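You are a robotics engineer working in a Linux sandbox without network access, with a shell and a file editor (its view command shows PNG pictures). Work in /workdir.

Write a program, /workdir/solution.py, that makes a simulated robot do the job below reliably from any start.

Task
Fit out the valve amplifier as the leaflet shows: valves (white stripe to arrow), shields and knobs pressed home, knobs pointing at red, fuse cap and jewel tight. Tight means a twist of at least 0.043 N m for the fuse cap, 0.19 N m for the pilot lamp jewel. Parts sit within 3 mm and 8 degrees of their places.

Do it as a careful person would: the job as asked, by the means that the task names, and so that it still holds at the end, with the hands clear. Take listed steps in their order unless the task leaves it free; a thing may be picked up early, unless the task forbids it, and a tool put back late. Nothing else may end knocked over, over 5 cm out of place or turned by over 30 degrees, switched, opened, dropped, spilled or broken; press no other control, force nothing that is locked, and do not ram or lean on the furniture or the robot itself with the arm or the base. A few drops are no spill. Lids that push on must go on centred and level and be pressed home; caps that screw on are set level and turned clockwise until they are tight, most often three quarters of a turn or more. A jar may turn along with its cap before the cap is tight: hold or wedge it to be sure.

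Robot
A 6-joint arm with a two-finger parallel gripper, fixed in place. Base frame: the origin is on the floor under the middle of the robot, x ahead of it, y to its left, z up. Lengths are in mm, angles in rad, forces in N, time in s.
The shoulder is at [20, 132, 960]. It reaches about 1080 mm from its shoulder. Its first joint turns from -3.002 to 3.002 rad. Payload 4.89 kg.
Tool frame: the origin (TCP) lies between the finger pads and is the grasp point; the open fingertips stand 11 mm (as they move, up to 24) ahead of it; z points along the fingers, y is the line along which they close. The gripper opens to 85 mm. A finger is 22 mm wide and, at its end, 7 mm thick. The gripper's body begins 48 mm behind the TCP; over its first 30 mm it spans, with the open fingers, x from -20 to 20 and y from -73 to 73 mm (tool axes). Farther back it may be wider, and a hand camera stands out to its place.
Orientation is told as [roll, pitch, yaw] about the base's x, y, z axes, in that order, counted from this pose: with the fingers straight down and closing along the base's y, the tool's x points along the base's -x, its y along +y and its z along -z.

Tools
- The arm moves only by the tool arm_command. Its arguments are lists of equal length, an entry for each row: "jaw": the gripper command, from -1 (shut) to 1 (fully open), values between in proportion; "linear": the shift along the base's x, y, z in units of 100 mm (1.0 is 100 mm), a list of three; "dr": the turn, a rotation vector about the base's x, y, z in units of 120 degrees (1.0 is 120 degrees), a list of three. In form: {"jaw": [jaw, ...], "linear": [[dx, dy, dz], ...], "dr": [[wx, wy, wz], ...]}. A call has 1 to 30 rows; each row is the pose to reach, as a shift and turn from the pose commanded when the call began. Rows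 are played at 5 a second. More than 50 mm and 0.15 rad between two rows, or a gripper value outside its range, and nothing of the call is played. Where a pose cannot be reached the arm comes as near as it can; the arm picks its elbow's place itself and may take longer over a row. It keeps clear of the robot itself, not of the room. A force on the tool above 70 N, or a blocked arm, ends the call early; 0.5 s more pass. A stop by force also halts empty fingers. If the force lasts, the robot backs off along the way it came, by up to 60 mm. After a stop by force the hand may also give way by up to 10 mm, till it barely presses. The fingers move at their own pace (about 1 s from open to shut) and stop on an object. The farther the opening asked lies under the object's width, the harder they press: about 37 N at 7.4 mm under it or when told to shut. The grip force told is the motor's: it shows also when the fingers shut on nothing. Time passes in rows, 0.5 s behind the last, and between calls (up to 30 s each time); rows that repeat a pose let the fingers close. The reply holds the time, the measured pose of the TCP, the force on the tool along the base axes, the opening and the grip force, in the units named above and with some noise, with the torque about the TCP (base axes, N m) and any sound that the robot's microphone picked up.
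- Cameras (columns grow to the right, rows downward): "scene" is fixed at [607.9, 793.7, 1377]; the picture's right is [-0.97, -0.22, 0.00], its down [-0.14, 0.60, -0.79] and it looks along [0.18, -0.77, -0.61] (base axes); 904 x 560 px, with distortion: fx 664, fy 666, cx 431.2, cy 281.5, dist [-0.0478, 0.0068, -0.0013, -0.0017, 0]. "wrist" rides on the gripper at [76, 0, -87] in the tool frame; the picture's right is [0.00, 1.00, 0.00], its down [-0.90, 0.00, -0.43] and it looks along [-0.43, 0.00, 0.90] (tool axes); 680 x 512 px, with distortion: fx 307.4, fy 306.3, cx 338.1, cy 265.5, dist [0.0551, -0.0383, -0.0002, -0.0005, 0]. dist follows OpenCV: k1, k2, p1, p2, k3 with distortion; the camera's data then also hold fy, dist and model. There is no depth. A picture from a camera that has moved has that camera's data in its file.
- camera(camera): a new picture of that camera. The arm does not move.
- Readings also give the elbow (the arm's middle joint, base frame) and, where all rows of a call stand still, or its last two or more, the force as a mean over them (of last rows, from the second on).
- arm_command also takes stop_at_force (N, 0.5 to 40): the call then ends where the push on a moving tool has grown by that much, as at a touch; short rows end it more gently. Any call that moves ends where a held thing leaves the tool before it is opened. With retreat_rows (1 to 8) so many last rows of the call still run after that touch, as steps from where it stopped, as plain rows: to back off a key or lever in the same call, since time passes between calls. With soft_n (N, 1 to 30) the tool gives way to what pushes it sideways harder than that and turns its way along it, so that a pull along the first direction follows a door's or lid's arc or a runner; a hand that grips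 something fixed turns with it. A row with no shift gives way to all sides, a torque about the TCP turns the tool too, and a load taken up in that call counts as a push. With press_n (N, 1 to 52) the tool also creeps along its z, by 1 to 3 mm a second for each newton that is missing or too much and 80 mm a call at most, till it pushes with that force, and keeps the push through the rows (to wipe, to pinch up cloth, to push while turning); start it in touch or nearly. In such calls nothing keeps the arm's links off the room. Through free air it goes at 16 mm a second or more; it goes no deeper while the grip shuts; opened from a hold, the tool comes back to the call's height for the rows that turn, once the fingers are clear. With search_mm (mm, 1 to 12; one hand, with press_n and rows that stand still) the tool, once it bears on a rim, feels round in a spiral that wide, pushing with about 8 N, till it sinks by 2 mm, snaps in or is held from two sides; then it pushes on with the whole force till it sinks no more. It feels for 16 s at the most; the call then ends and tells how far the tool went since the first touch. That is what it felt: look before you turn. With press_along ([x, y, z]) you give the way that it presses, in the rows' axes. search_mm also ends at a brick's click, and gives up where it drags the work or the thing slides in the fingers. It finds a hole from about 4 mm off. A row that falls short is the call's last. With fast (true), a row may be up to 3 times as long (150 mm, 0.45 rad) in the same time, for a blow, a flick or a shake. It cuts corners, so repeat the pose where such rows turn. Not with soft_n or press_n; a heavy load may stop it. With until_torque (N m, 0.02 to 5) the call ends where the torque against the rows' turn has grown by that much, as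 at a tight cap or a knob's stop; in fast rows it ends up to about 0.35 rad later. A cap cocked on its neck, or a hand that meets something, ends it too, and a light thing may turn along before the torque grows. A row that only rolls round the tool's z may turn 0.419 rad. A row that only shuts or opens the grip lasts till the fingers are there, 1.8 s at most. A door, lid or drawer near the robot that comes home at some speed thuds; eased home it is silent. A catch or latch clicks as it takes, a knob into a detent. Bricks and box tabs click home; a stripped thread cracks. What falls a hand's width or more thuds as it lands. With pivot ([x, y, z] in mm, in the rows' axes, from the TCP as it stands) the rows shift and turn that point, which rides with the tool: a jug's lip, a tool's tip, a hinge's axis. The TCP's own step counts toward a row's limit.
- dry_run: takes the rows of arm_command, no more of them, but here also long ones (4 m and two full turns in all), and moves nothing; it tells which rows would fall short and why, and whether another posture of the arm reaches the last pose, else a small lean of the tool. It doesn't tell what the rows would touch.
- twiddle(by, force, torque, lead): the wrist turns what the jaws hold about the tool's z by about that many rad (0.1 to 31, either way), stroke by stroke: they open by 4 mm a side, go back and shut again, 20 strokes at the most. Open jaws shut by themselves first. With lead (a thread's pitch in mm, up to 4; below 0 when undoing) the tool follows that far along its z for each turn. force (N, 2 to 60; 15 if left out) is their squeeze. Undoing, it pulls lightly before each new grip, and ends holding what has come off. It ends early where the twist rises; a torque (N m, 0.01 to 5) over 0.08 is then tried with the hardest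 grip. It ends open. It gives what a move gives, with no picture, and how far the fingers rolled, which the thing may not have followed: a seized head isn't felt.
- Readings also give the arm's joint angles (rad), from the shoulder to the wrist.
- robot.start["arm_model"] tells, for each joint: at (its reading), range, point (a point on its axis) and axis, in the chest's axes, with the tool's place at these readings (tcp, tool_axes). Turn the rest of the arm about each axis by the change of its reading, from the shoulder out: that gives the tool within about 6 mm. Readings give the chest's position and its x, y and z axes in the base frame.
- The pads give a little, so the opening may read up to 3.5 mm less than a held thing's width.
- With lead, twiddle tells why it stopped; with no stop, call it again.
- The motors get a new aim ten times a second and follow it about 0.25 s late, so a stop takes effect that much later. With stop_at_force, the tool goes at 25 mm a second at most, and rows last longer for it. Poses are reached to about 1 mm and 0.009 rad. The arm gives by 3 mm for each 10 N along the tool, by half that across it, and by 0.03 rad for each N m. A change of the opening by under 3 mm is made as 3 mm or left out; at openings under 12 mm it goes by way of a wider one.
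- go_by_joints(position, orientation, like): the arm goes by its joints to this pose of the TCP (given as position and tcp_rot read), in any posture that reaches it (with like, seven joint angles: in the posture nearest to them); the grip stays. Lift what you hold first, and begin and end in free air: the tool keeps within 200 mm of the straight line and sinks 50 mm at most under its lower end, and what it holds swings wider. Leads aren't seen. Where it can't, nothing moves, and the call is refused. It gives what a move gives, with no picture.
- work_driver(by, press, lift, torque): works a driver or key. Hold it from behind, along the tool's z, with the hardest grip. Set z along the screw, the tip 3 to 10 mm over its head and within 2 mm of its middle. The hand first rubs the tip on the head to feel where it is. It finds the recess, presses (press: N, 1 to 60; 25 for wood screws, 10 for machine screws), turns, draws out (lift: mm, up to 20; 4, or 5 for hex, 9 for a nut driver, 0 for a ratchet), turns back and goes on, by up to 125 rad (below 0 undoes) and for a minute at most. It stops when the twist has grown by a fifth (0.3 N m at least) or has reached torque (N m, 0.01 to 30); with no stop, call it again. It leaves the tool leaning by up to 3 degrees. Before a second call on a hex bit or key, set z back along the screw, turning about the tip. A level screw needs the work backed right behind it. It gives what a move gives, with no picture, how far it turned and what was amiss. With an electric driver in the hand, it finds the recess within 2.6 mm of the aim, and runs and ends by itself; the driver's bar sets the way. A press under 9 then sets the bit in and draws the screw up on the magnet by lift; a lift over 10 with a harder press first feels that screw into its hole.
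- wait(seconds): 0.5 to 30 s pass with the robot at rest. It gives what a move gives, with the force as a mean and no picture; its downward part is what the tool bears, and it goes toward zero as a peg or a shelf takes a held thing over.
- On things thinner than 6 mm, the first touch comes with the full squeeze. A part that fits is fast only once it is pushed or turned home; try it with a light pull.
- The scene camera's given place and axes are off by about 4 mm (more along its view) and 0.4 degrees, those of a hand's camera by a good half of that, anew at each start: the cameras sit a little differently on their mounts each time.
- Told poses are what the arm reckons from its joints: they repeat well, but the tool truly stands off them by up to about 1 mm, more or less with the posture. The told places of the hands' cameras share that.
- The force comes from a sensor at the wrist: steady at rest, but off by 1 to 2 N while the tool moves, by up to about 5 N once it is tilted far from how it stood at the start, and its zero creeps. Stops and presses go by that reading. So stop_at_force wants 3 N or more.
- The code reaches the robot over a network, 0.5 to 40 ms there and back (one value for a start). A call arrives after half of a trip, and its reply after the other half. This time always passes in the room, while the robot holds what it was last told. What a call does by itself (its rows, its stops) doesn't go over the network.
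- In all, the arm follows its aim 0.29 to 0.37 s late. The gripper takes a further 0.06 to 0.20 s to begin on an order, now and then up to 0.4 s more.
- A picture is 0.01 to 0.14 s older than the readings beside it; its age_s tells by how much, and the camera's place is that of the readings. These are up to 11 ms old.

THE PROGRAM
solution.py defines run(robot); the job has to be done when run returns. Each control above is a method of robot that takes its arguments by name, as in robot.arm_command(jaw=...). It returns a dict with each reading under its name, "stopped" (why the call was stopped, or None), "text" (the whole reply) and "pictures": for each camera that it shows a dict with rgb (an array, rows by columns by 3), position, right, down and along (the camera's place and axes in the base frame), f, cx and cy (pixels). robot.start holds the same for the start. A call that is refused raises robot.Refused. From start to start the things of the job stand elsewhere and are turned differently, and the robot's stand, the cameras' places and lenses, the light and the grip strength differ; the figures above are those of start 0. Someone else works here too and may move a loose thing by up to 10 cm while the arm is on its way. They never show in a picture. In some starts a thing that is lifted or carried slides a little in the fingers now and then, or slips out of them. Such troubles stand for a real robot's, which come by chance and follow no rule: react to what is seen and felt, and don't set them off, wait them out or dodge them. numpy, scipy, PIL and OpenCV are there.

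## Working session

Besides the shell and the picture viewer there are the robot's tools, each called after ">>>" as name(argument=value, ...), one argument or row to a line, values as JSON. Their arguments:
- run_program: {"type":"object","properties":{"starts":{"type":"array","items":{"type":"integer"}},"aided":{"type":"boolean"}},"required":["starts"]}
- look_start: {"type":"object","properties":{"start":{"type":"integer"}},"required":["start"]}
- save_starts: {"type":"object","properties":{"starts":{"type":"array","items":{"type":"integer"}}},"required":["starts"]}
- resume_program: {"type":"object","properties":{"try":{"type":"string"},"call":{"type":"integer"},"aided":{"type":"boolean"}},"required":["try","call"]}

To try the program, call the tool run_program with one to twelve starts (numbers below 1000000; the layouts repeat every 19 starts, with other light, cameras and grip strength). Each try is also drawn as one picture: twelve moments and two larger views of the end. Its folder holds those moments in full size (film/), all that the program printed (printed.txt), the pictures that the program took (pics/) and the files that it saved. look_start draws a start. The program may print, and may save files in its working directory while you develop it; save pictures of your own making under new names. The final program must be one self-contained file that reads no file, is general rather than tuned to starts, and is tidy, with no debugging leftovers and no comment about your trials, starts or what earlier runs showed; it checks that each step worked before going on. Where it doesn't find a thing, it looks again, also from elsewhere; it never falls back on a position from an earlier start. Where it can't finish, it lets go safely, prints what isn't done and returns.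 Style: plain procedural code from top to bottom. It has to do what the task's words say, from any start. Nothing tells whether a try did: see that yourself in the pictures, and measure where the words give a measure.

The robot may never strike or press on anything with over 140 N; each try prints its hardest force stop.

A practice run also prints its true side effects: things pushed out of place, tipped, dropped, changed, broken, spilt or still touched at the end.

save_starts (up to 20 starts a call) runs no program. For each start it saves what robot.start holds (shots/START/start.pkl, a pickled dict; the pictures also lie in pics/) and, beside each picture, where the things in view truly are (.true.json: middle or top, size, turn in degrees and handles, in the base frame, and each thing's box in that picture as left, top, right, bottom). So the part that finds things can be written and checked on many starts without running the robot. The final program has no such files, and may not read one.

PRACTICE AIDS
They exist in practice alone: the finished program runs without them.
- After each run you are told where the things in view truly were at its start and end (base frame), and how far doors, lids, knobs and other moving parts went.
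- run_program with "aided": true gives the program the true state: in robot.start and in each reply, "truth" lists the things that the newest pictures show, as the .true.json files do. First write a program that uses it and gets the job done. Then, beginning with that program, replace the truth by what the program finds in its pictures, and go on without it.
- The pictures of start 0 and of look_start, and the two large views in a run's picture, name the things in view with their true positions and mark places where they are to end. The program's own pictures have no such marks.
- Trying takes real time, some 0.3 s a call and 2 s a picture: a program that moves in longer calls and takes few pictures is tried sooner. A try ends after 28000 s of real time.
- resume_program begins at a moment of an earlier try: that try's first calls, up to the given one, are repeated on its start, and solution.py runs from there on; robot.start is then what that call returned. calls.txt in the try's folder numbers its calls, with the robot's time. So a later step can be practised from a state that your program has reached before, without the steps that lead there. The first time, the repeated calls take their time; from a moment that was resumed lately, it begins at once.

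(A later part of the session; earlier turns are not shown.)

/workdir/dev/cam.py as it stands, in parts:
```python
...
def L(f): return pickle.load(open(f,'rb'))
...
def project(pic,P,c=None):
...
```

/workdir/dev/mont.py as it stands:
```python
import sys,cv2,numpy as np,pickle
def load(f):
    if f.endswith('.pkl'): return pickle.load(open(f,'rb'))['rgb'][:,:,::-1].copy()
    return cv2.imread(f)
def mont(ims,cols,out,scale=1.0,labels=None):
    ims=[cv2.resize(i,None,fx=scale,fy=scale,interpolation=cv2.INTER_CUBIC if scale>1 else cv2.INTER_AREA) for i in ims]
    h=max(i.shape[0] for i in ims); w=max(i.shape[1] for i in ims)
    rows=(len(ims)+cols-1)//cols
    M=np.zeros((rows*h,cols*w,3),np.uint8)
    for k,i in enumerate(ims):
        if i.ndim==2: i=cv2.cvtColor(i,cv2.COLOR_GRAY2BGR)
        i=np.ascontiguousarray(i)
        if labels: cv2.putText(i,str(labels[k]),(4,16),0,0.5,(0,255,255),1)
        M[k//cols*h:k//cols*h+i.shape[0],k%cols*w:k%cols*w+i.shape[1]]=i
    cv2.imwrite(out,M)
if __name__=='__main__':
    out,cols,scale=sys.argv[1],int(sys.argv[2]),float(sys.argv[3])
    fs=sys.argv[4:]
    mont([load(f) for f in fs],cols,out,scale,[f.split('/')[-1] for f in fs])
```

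View /workdir/start0/pics/000_scene.png

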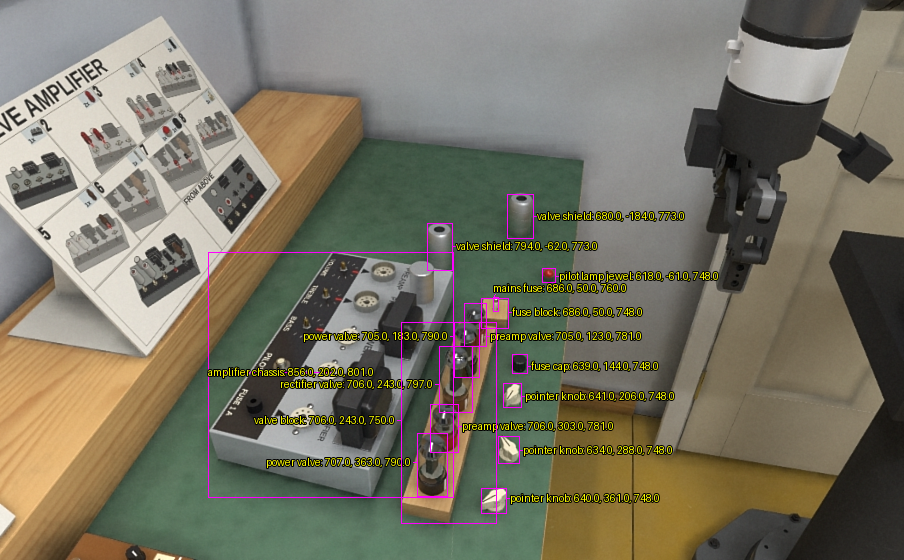

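View /workdir/v/g0.png

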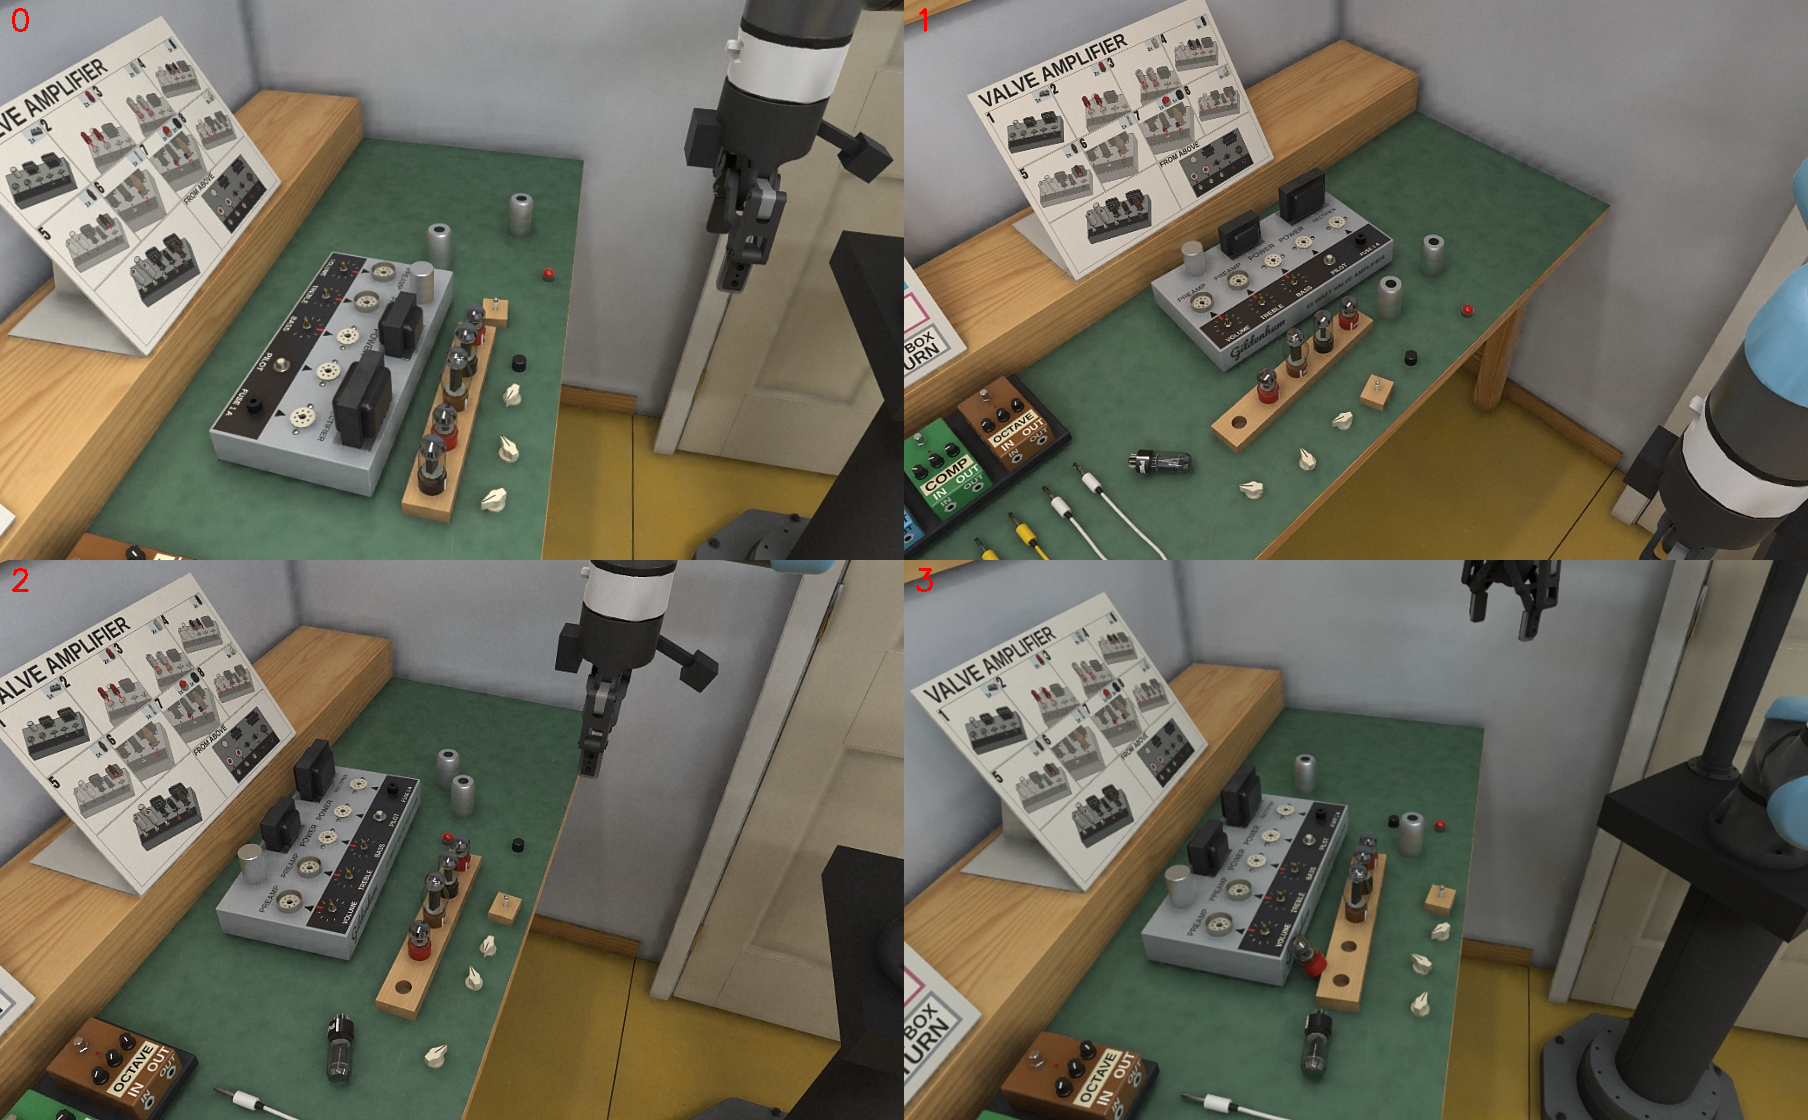

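View /workdir/v/g2.png

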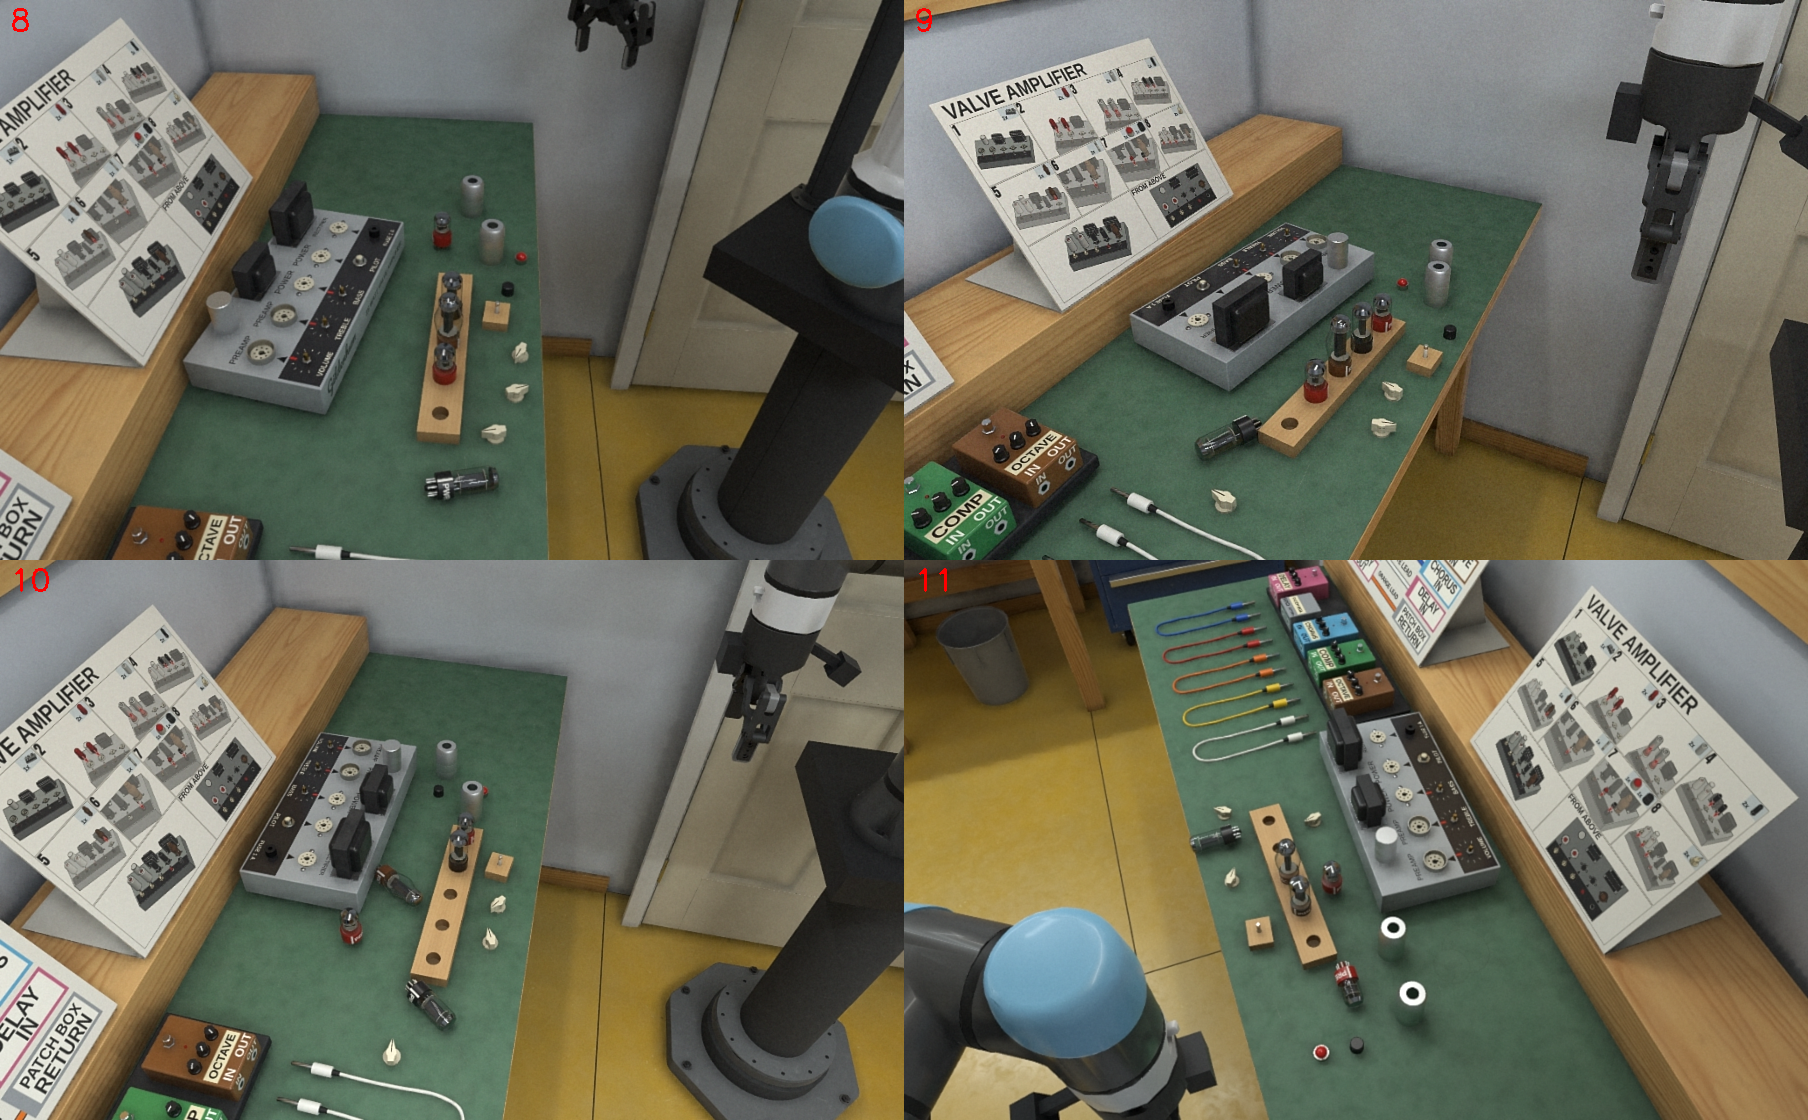

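```bash
cd /workdir && python3 -c "
import json
for s in range(19):
    T=json.load(open(f'shots/{s}/pics/000_scene.true.json'))
    T=T['things'] if isinstance(T,dict) else T
    print('---',s)
    out=[]
    for t in T:
        n=t['name']
        if n in('leaflet',): 
            out.append(f\"leaf{[int(c) for c in t['centre']]}\"); continue
        short={'amplifier chassis':'CH','mains fuse':'fuse','preamp valve':'pre','power valve':'pow','rectifier valve':'rec','valve shield':'sh','fuse cap':'cap','pilot lamp jewel':'jew','pointer knob':'kn','valve block':'BL','fuse block':'fb'}.get(n,n)
        out.append(f\"{short}{[int(c) for c in t['centre']]}y{int(t.get('yaw',0))}\"+(f\"t{int(t['tilt'])}\" if t.get('tilt',0)>2 else ''))
    print(' '.join(out).replace(', ',','))
"
```

```text
--- 0
CH[856,202,801]y87 fuse[686,50,760]y-84 pre[706,303,781]y-66 pre[705,123,781]y-126 sh[794,-62,773]y-118 sh[680,-184,773]y-76 pow[707,363,790]y-106 pow[705,183,790]y-51 rec[706,243,797]y-116 cap[639,144,748]y-155 jew[618,-61,748]y-74 kn[640,361,748]y-46 kn[634,288,748]y-139 kn[641,206,748]y-16 BL[706,243,750]y-91 fb[686,50,748]y-84
--- 1
CH[950,146,801]y-95 fuse[679,206,760]y-71 pre[785,322,781]y-63 pre[792,142,781]y-123 sh[772,67,773]y38 sh[781,-57,773]y89 pow[817,496,755]y130t91 pow[790,202,790]y-48 rec[788,262,797]y-113 cap[682,121,748]y-175 jew[675,-17,748]y-2 kn[701,436,748]y-48 kn[678,355,748]y-105 kn[684,276,748]y-21
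--- 2
CH[902,35,801]y-85 fuse[619,42,760]y-93 pre[703,168,781]y-64 pre[706,-12,781]y-124 sh[751,-160,773]y-80 sh[800,-226,773]y25 pow[742,331,755]y23t91 pow[705,48,790]y-49 rec[704,108,797]y-114 cap[636,-102,748]y26 jew[748,-78,748]y-103 kn[632,298,748]y147 kn[625,175,748]y-144 kn[622,119,748]y-2 fb[619,42,748]y-93 BL[704,108,750]y-89
--- 3
CH[752,-363,801]y-135 fuse[539,-194,760]y-143 pre[772,-175,773]y-76t29 pre[592,-310,781]y-167 sh[498,-324,773]y-157 sh[550,-583,773]y171 pow[821,-70,755]y-38t91 pow[632,-265,790]y-92 rec[671,-220,797]y-157 cap[476,-400,748]y-126 jew[416,-347,748]y-14 kn[681,-56,748]y120 kn[641,-110,748]y-165 kn[582,-142,748]y-87 fb[539,-194,748]y-143 BL[671,-220,750]y-132
--- 4
CH[811,227,801]y-87 fuse[588,245,760]y-90 pre[662,380,781]y-65 pre[662,200,781]y-125 sh[647,114,773]y-95 sh[783,-86,773]y-99 pow[662,440,790]y-105 pow[662,260,790]y-50 rec[662,320,797]y-115 cap[609,65,748]y-89 jew[716,-18,748]y80 kn[651,506,748]y126 kn[585,349,748]y-116 kn[605,298,748]y10 fb[588,245,748]y-90
--- 5
CH[843,-137,801]y81 fuse[600,-222,760]y-85 pre[662,30,781]y-65 pre[662,-150,781]y-125 sh[676,-270,773]y-61 sh[685,-379,773]y81 pow[823,145,755]y-173t91 pow[662,-90,790]y-50 rec[662,-30,797]y-115 cap[617,-288,748]y-70 jew[592,-359,748]y111 kn[688,173,748]y-4 kn[593,69,748]y49 kn[589,-94,748]y5 fb[600,-222,748]y-85 BL[662,-30,750]y-90
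--- 6
CH[927,247,801]y-88 fuse[624,211,760]y-88 pre[712,380,781]y-65 pre[712,200,781]y-125 sh[661,84,773]y115 sh[735,99,773]y-177 pow[783,304,755]y-151t91 pow[712,260,790]y-50 rec[712,320,797]y-115 cap[618,21,748]y-16 jew[684,139,748]y-113 kn[783,542,748]y44 kn[652,468,748]y21 kn[639,392,748]y-36
--- 7
CH[918,264,801]y95 fuse[696,181,760]y-83 pre[762,330,781]y-65 pre[762,150,781]y-125 sh[759,50,773]y117 sh[915,-33,773]y89 pow[669,475,755]y5t91 pow[762,210,790]y-50 rec[762,270,797]y-115 cap[710,119,748]y-86 jew[706,-37,748]y55 kn[767,465,748]y132 kn[674,376,748]y-147 kn[678,323,748]y-2 fb[696,181,748]y-83
--- 8
CH[692,-544,801]y-144 fuse[491,-353,760]y-139 pre[631,-305,781]y-110 pre[441,-536,774]y-8 sh[397,-465,773]y-129 sh[334,-582,773]y68 pow[716,-174,755]y60t91 pow[546,-390,790]y-95 rec[588,-348,797]y-160 cap[435,-386,748]y72 jew[365,-427,748]y134 kn[637,-205,748]y-121 kn[567,-233,748]y66 kn[518,-278,748]y-67
--- 9
CH[897,35,801]y81 fuse[620,49,760]y-93 pre[717,195,781]y-70 pre[702,16,781]y-130 sh[661,-116,773]y-114 sh[680,-188,773]y-52 pow[778,304,755]y-30t91 pow[707,75,790]y-55 rec[712,135,797]y-120 cap[610,-34,748]y85 jew[725,-130,748]y-78 kn[735,381,748]y-93 kn[621,196,748]y107 kn[638,128,748]y-101
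--- 10
CH[985,148,801]y90 fuse[697,188,760]y-97 pre[889,373,774]y-157 pre[762,150,781]y-125 sh[766,70,773]y-96 sh[832,-32,773]y-128 pow[752,459,755]y54t91 pow[762,210,790]y-50 rec[847,269,758]y59t86 cap[834,29,748]y-52 jew[754,12,748]y-108 kn[784,534,748]y-170 kn[689,330,748]y-158 kn[688,266,748]y-32 fb[697,188,748]y-97
--- 11
CH[931,341,801]y87 fuse[642,195,760]y-97 pre[771,236,774]y-6 pre[739,71,755]y178t93 sh[818,108,773]y62 sh[805,8,773]y-162 pow[620,386,755]y88t91 pow[712,210,790]y-50 rec[712,270,797]y-115 cap[720,-14,748]y-128 jew[671,-8,748]y-83 kn[783,376,748]y104 kn[645,443,748]y56 kn[627,307,748]y-32 fb[642,195,748]y-97
--- 12
CH[794,271,801]y87 fuse[522,211,760]y-90 pre[615,406,781]y-67 pre[663,203,765]y-99t55 sh[658,19,773]y-91 sh[547,-9,773]y-167 pow[619,554,755]y171t91 pow[611,286,790]y-52 rec[671,343,782]y-26t37 cap[528,152,748]y-58 jew[583,119,748]y158 kn[560,539,748]y-44 kn[531,390,748]y-118 kn[547,297,748]y-32 fb[522,211,748]y-90 BL[613,346,750]y-92
--- 13
CH[923,206,801]y-95 fuse[693,239,760]y-93 pre[762,380,781]y-65 pre[762,200,781]y-125 sh[736,99,773]y-10 sh[839,-124,773]y92 pow[863,502,755]y162t91 pow[762,260,790]y-50 rec[762,320,797]y-115 cap[705,148,748]y-100 jew[772,-4,748]y-49 kn[766,546,748]y-3 kn[690,444,748]y26 kn[671,339,748]y-30
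--- 14
CH[878,291,801]y94 fuse[570,263,760]y-92 pre[688,379,781]y-76 pre[654,202,781]y-136 sh[738,46,773]y-54 sh[658,12,773]y-84 pow[764,546,755]y-127t91 pow[665,261,790]y-61 rec[677,320,797]y-126 cap[575,179,748]y-68 jew[572,105,748]y-68 kn[650,553,748]y-109 kn[574,464,748]y151 kn[582,359,748]y141 fb[570,263,748]y-92
--- 15
CH[808,172,801]y-84 fuse[539,250,760]y-102 pre[678,417,774]y-130 pre[612,200,781]y-125 sh[654,75,773]y-64 sh[639,-27,773]y-37 pow[749,435,755]y-139t91 pow[612,260,790]y-50 rec[612,320,797]y-115 cap[538,180,748]y8 jew[586,127,748]y154 kn[587,512,748]y159 kn[546,461,748]y-152 kn[528,382,748]y-24
--- 16
CH[937,299,801]y-86 fuse[676,188,760]y-90 pre[762,330,781]y-65 pre[762,150,781]y-125 sh[861,46,773]y6 sh[840,-43,773]y-18 pow[785,482,755]y-169t93 pow[762,210,790]y-50 rec[762,270,797]y-115 cap[801,36,748]y48 jew[696,-7,748]y150 kn[679,388,748]y-17 kn[683,311,748]y-128 kn[680,248,748]y-108
--- 17
CH[831,330,801]y92 fuse[524,249,760]y-78 pre[614,411,781]y-55 pre[643,233,781]y-115 sh[627,88,773]y-17 sh[580,12,773]y-171 pow[687,480,755]y104t91 pow[633,292,790]y-40 rec[623,351,797]y-105 cap[614,168,748]y-14 jew[549,79,748]y16 kn[625,560,748]y151 kn[525,396,748]y-134 kn[505,328,748]y69 fb[524,249,748]y-78
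--- 18
CH[888,7,801]y-90 fuse[622,62,760]y-83 pre[706,183,781]y-65 pre[706,3,781]y-125 sh[705,-79,773]y-85 sh[779,-219,773]y18 pow[841,357,755]y-19t91 pow[706,63,790]y-50 rec[706,123,797]y-115 cap[615,-59,748]y-76 jew[662,-147,748]y163 kn[764,298,748]y28 kn[623,246,748]y-118 kn[634,148,748]y-15 fb[622,62,748]y-83 BL[706,123,750]y-90
```

```bash
cd /workdir && export OMP_NUM_THREADS=1 && cat > dev/hand.py <<'E'
import sys; sys.path.insert(0,'dev')
from cam import *
import itertools
def hand_boxes(w):
    tip=np.interp(w,[30,40,60,85],[24,22.3,18.6,11]); h=w/2
    f=[(-11,11,h,h+8,tip-20,tip),(-11,11,h,h+15,tip-38,tip-20),(-14,14,h,h+31,tip-58,tip-38),(-20,20,0,h+12,-80,tip-38),(-14,14,0,(h+31+63+w/14)/2,-90,tip-58),(-14,14,0,63+w/14,-95,tip-76)]
    B=f+[(a,b,-d,-c,e,g) for a,b,c,d,e,g in f]
    B+=[(-38,38,-42,42,-200,-78),(-62,-38,-22,22,-122,-82),(30,76,-8,8,-122,-90),(62,102,-22,22,-116,-78)]
    return np.array(B,float)
ims=[]
for n in range(28,32):
    pic=L(glob.glob(f'runs/003_start4/s{n:03d}*.pkl')[0]); k=3
    im=cv2.resize(pic['rgb'][:,:,::-1],None,fx=k,fy=k,interpolation=cv2.INTER_CUBIC)
    im=(255*(im/255.)**0.6).astype(np.uint8)
    print(pic['tcp'],pic['opening'],np.round(pic['R'],2).tolist(),pic['position'])
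    for b in hand_boxes(pic['opening']):
        C=np.array(list(itertools.product(b[0:2],b[2:4],b[4:6])))
        uv=(project(pic,C@pic['R'].T+pic['tcp'])+.5)*k-.5
        cv2.polylines(im,[cv2.convexHull(uv.astype(np.int32))],True,(0,255,255),1)
    c=((project(pic,pic['tcp']-80*pic['R'][:,2]))*k).astype(int)
    im=cv2.copyMakeBorder(im,600,600,600,600,0)
    ims.append(im[c[1]+600-450:c[1]+600+450,c[0]+600-450:c[0]+600+450])
mont(ims,2,'v/a.png',0.9)
E
python3 dev/hand.py
```

```text
[ 725.1  -17.3 1000.3] 85.3 [[-1.0, 0.0, 0.0], [0.0, 1.0, 0.0], [-0.0, 0.0, -1.0]] [ 211.3  758.5 1432.4]
[499.8 299.7 999.8] 85.3 [[-1.0, 0.0, 0.0], [0.0, 1.0, 0.0], [-0.0, 0.0, -1.0]] [ 211.3  758.5 1432.4]
[499.7 300.2 999.9] 85.3 [[0.32, -0.95, -0.0], [-0.95, -0.32, 0.0], [-0.0, 0.0, -1.0]] [ 211.3  758.5 1432.4]
[ 499.8  300.3 1000.4] 85.3 [[-0.88, -0.4, 0.27], [-0.48, 0.72, -0.5], [0.0, -0.57, -0.82]] [ 211.3  758.5 1432.4]
```

View /workdir/v/a.png

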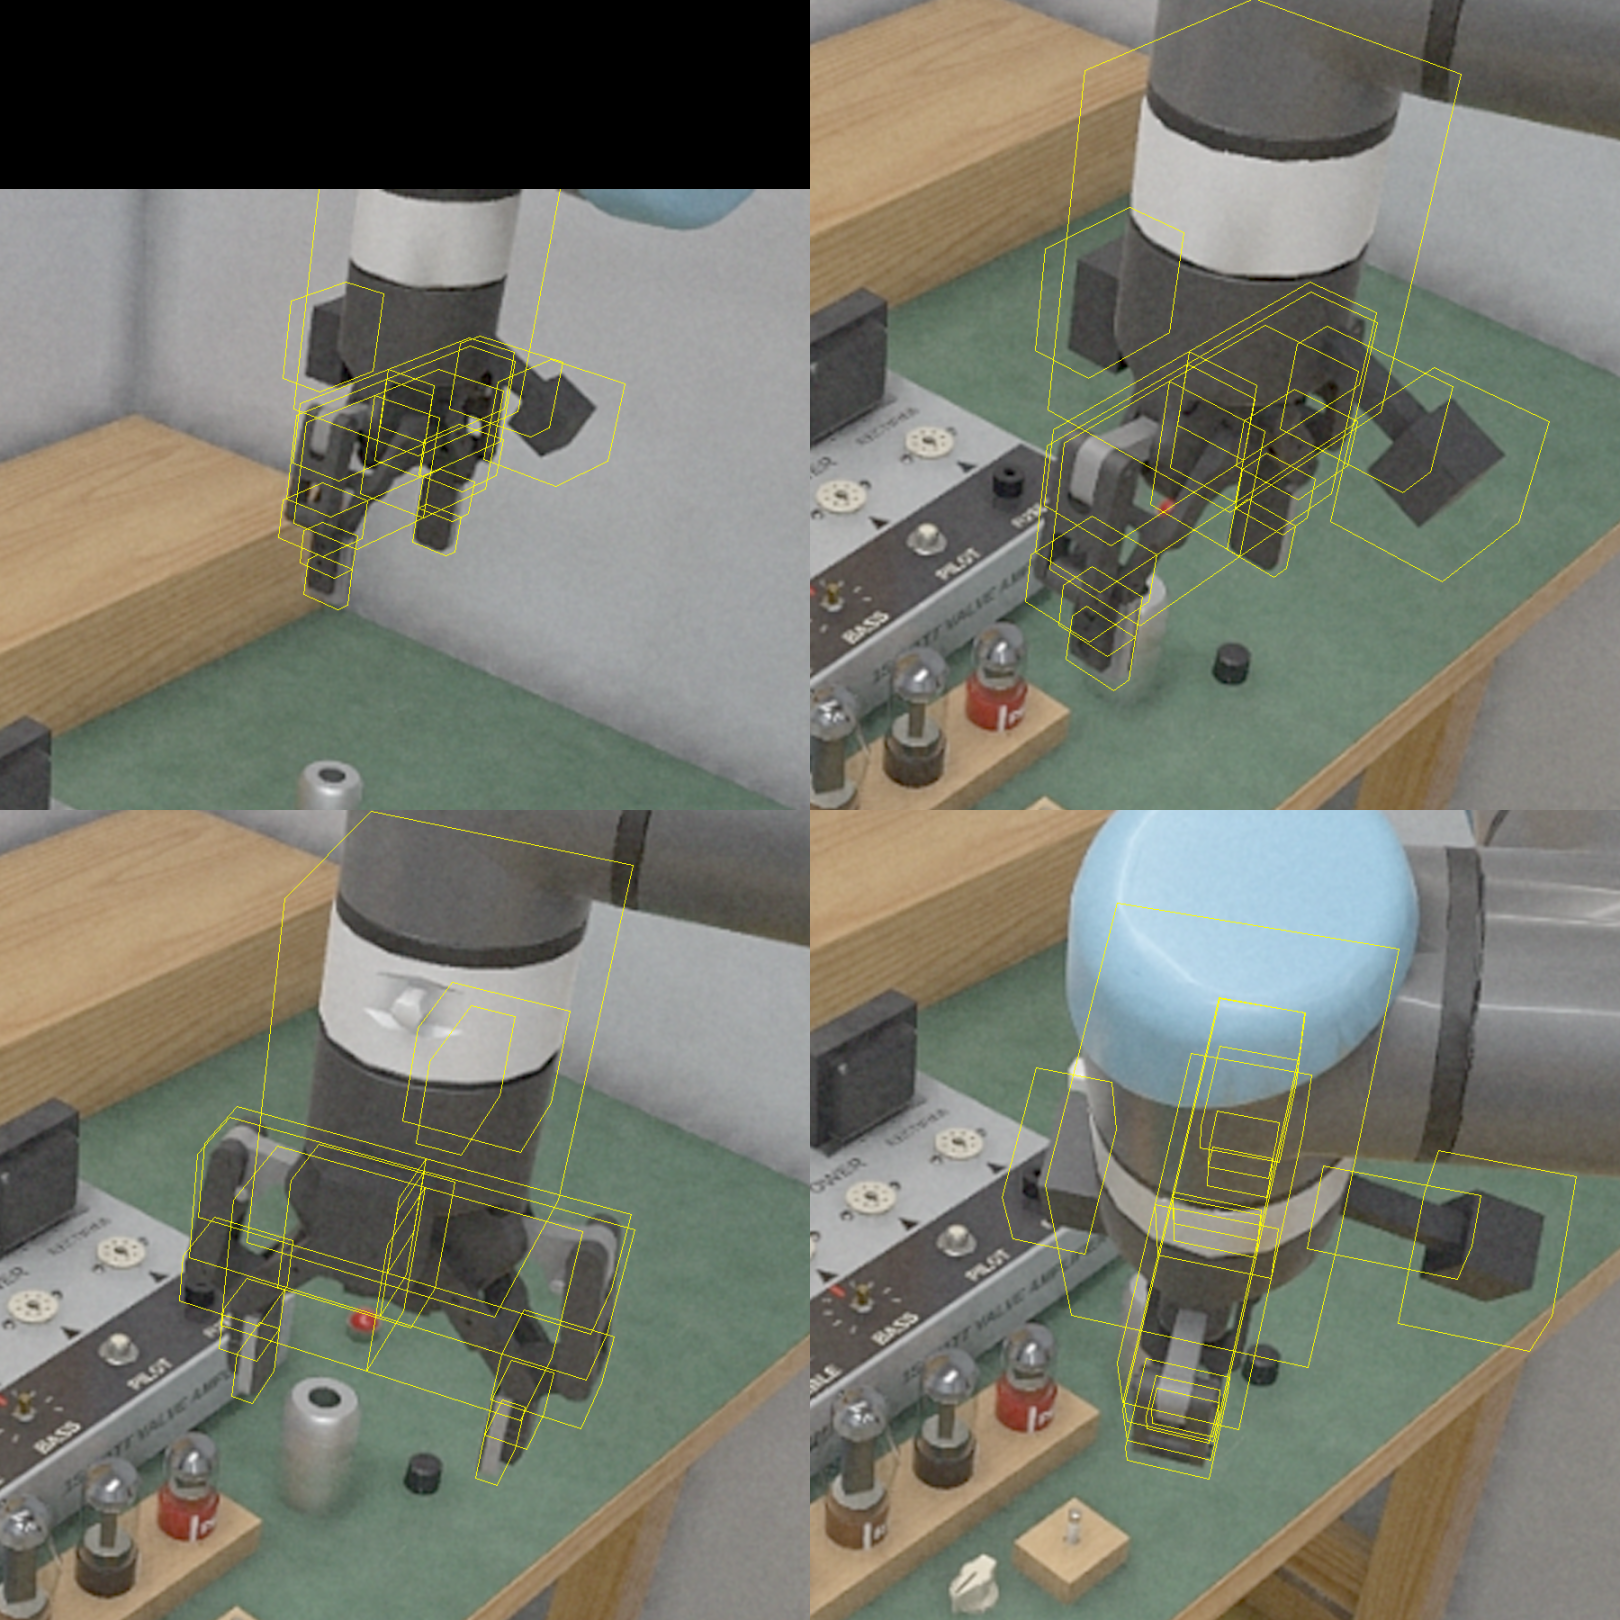

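```bash
cd /workdir && grep -n -i "crack\|strip" runs/00[56]*/printed.txt | head; grep -n -i "cap" runs/006_start4/printed.txt | cut -c1-260 | head -20; echo; grep -n -i -B1 -A1 "fuse cap" runs/005_start4/printed.txt | cut -c1-420 | head -40; echo; grep -n "torque grew\|torque against\|stopped in row" runs/006_start4/printed.txt | cut -c1-200 | head; grep -n "^move" runs/006_start4/printed.txt | grep -i torque | cut -c1-250
```

```text
65-move t 383.0 p [608.7  64.7 930.3] err [-0.3 -0.3  0.3] [ 0.002 -0.    -0.001] F [-0.7, -0.3, -0.5] T [0.04, -0.11, -0.01] op 18.7 32.7 None real 2.2
66:   TRUE fuse cap [608.0, 65.0, 910.0] -89.0 0 [902.0, 918.0] {}
67-move t 384.7 p [758.5  88.9 929.9] err [ 0.7 -0.2 -0.1] [ 0.002  0.001 -0.001] F [-0.3, 0.3, -0.4] T [-0.04, -0.04, 0.01] op 18.7 33.0 None real 2.1
68-move t 386.2 p [758.   89.5 844.2] err [0.2 0.4 0.2] [ 0.001  0.003 -0.001] F [-0.3, 0.1, -0.6] T [-0.01, -0.05, 0.01] op 18.7 32.6 None real 1.7
69:   TRUE fuse cap [757.0, 89.0, 824.0] -59.0 0 [816.0, 832.0] {}
70-move t 387.6 p [757.9  89.4 839.5] err [ 0.1  0.3 15.5] [ 0.001  0.003 -0.001] F [-0.1, 0.1, -0.4] T [-0.03, 0.0, 0.02] op 18.7 32.8 stopped in row 4: the force on the tool changed by as much as was asked; the commanded pose now lies on the row's line, as far along as the tool got real 2.3
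71-   TEXT stopped in row 4: the force on the tool changed by as much as was asked; the commanded pose now lies on the row's line, as far along as the tool got
72:   TRUE fuse cap [758.0, 89.0, 819.0] -59.0 0 [811.0, 827.0] {}
73-still {'press_n': 5} t 389.4 [757.9, 89.4, 839.4] [0.002, 0.002, 0.523] F [-1.5, 0.3, 3.9] T [-0.08, -0.02, 0.02] op 18.7 32.6 mean force: [-1.55, 0.19, 4.57]
74:   TRUE fuse cap [758.0, 89.0, 819.0] -59.0 0 [811.0, 827.0] {}
75-move t 391.4 p [757.9  89.2 839.2] err [ 0.  -0.2 -0.2] [-0.004 -0.    -0.002] F [-2.3, 0.3, 4.4] T [-0.03, -0.09, 0.03] op 18.7 32.7 None real 4.7
76-   TEXT 
77:   TRUE fuse cap [758.0, 89.0, 818.0] -111.0 0 [810.0, 826.0] {}
78-TW 406.8 [757.3, 89.2, 838.7] [-0.001, -0.009, -1.272] [-2.3, 0.8, -0.2] [-0.03, -0.13, 0.04] 28.4 mean force: [-2.08, 0.44, -0.03] | fingers rolled: 1.501 | strokes: 2
79:   TRUE fuse cap [758.0, 89.0, 818.0] 158.0 0 [810.0, 826.0] {}
80-TW 445.4 [757.7, 89.4, 839.6] [0.009, -0.013, -1.701] [-0.8, 0.2, 0.2] [-0.02, -0.11, 0.0] 85.3 mean force: [-0.77, 0.14, -0.05] | fingers rolled: 1.501 | strokes: 2
81:   TRUE fuse cap [758.0, 89.0, 818.0] 72.0 0 [810.0, 826.0] {}
82-TW 460.0 [757.6, 89.5, 839.5] [0.011, -0.005, -2.155] [-0.6, 0.0, -0.4] [0.0, -0.09, 0.0] 29.2 mean force: [-0.62, 0.14, -0.35] | fingers rolled: 1.501 | strokes: 2
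83:   TRUE fuse cap [758.0, 89.0, 818.0] -15.0 0 [810.0, 826.0] {}
84-TW 474.1 [757.7, 89.6, 839.2] [0.016, -0.005, -2.613] [-0.8, -0.2, 0.2] [0.03, -0.11, 0.0] 29.5 mean force: [-0.53, -0.19, 0.28] | fingers rolled: 1.501 | strokes: 2
85:   TRUE fuse cap [758.0, 89.0, 817.0] -104.0 0 [809.0, 825.0] {}
86-TW 495.4 [757.8, 89.8, 839.2] [0.005, -0.017, -2.018] [0.4, 0.0, -0.2] [0.01, 0.06, 0.01] 28.4 mean force: [0.45, 0.11, -0.23] | fingers rolled: 1.501 | strokes: 2
87:   TRUE fuse cap [758.0, 89.0, 817.0] 171.0 0 [809.0, 825.0] {}
88-TW 509.5 [757.9, 89.7, 838.7] [0.011, -0.014, -2.475] [-0.4, 0.1, -0.4] [-0.01, -0.08, 0.01] 29.5 mean force: [-0.4, 0.0, -0.52] | fingers rolled: 1.501 | strokes: 2
89:   TRUE fuse cap [758.0, 89.0, 817.0] 84.0 0 [809.0, 825.0] {}
90-TW 530.3 [757.8, 89.7, 838.7] [0.0, -0.023, -1.883] [-0.4, -0.2, -0.3] [0.03, -0.07, -0.01] 28.4 mean force: [-0.37, -0.19, -0.17] | fingers rolled: 1.501 | strokes: 2
91:   TRUE fuse cap [758.0, 89.0, 816.0] -2.0 0 [808.0, 824.0] {}
92-TW 551.1 [757.9, 89.5, 838.7] [-0.01, -0.017, -1.864] [-0.3, 0.1, -0.7] [-0.03, -0.03, 0.0] 29.5 mean force: [-0.35, 0.25, -0.75] | fingers rolled: 0.89 | strokes: 3 | stopped: the twist at the wrist rose to the torque asked for
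93:   TRUE fuse cap [758.0, 89.0, 816.0] -55.0 0 [808.0, 824.0] {}
94-move t 552.4 p [757.6  89.6 938.9] err [-0.3  0.1  0.2] [-0.    -0.001  0.   ] F [-0.2, 0.2, -0.7] T [-0.02, -0.01, -0.01] op 29.5 0.2 None real 0.6

11:still {'press_n': 22, 'search_mm': 3} t 185.7 [746.5, 363.7, 827.7] [0.009, -0.009, 0.047] F [0.6, 0.7, 3.5] T [-0.14, -0.01, 0.01] op 14.4 32.9 mean force: [-0.37, -0.19, 7.67] | the tool went sin
27:still {'press_n': 22, 'search_mm': 3} t 210.6 [749.1, 299.0, 827.3] [0.009, -0.014, 0.049] F [-0.1, -0.1, 1.5] T [-0.17, -0.03, 0.0] op 14.4 32.2 mean force: [1.33, -0.93, 6.81] | the tool went sin
43:still {'press_n': 22, 'search_mm': 3} t 231.2 [748.0, 232.1, 828.0] [-0.007, -0.008, 0.698] F [0.2, -0.4, -0.6] T [0.03, -0.02, 0.03] op 14.4 32.6 mean force: [-1.15, -0.23, 8.12] | the tool went s
46:move t 233.6 p [747.8 232.1 827.9] err [-0.2  0.  -0.1] [ 0.    -0.001  0.627] F [0.0, -0.6, 1.4] T [0.06, 0.03, 0.01] op 14.4 32.4 stopped in row 2: the torque grew by the amount asked; the comman
47:   TEXT heard: pop | stopped in row 2: the torque grew by the amount asked; the commanded pose is now the measured one
74:move t 254.5 p [923.1 230.9 850.7] err [ 0.4 25.4  5.7] [ 0.033 -0.007  0.009] F [5.4, 26.8, 19.3] T [1.59, 0.1, -0.37] op 6.8 24.7 stopped in row 4: the held thing left the tool; the commanded pos
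75:   TEXT stopped in row 4: the held thing left the tool; the commanded pose is now the measured one
78:move t 255.8 p [935.7 217.6 848.6] err [ -2.4 -13.3  -2.1] [-0.015  0.008 -0.003] F [-0.6, 0.4, 0.0] T [-0.06, -0.09, 0.01] op 0.0 18.3 stopped in row 4: the held thing left the tool; the commanded
79:   TEXT stopped in row 4: the held thing left the tool; the commanded pose is now the measured one
46:move t 233.6 p [747.8 232.1 827.9] err [-0.2  0.  -0.1] [ 0.    -0.001  0.627] F [0.0, -0.6, 1.4] T [0.06, 0.03, 0.01] op 14.4 32.4 stopped in row 2: the torque grew by the amount asked; the commanded pose is now the measured one real 1.6
```

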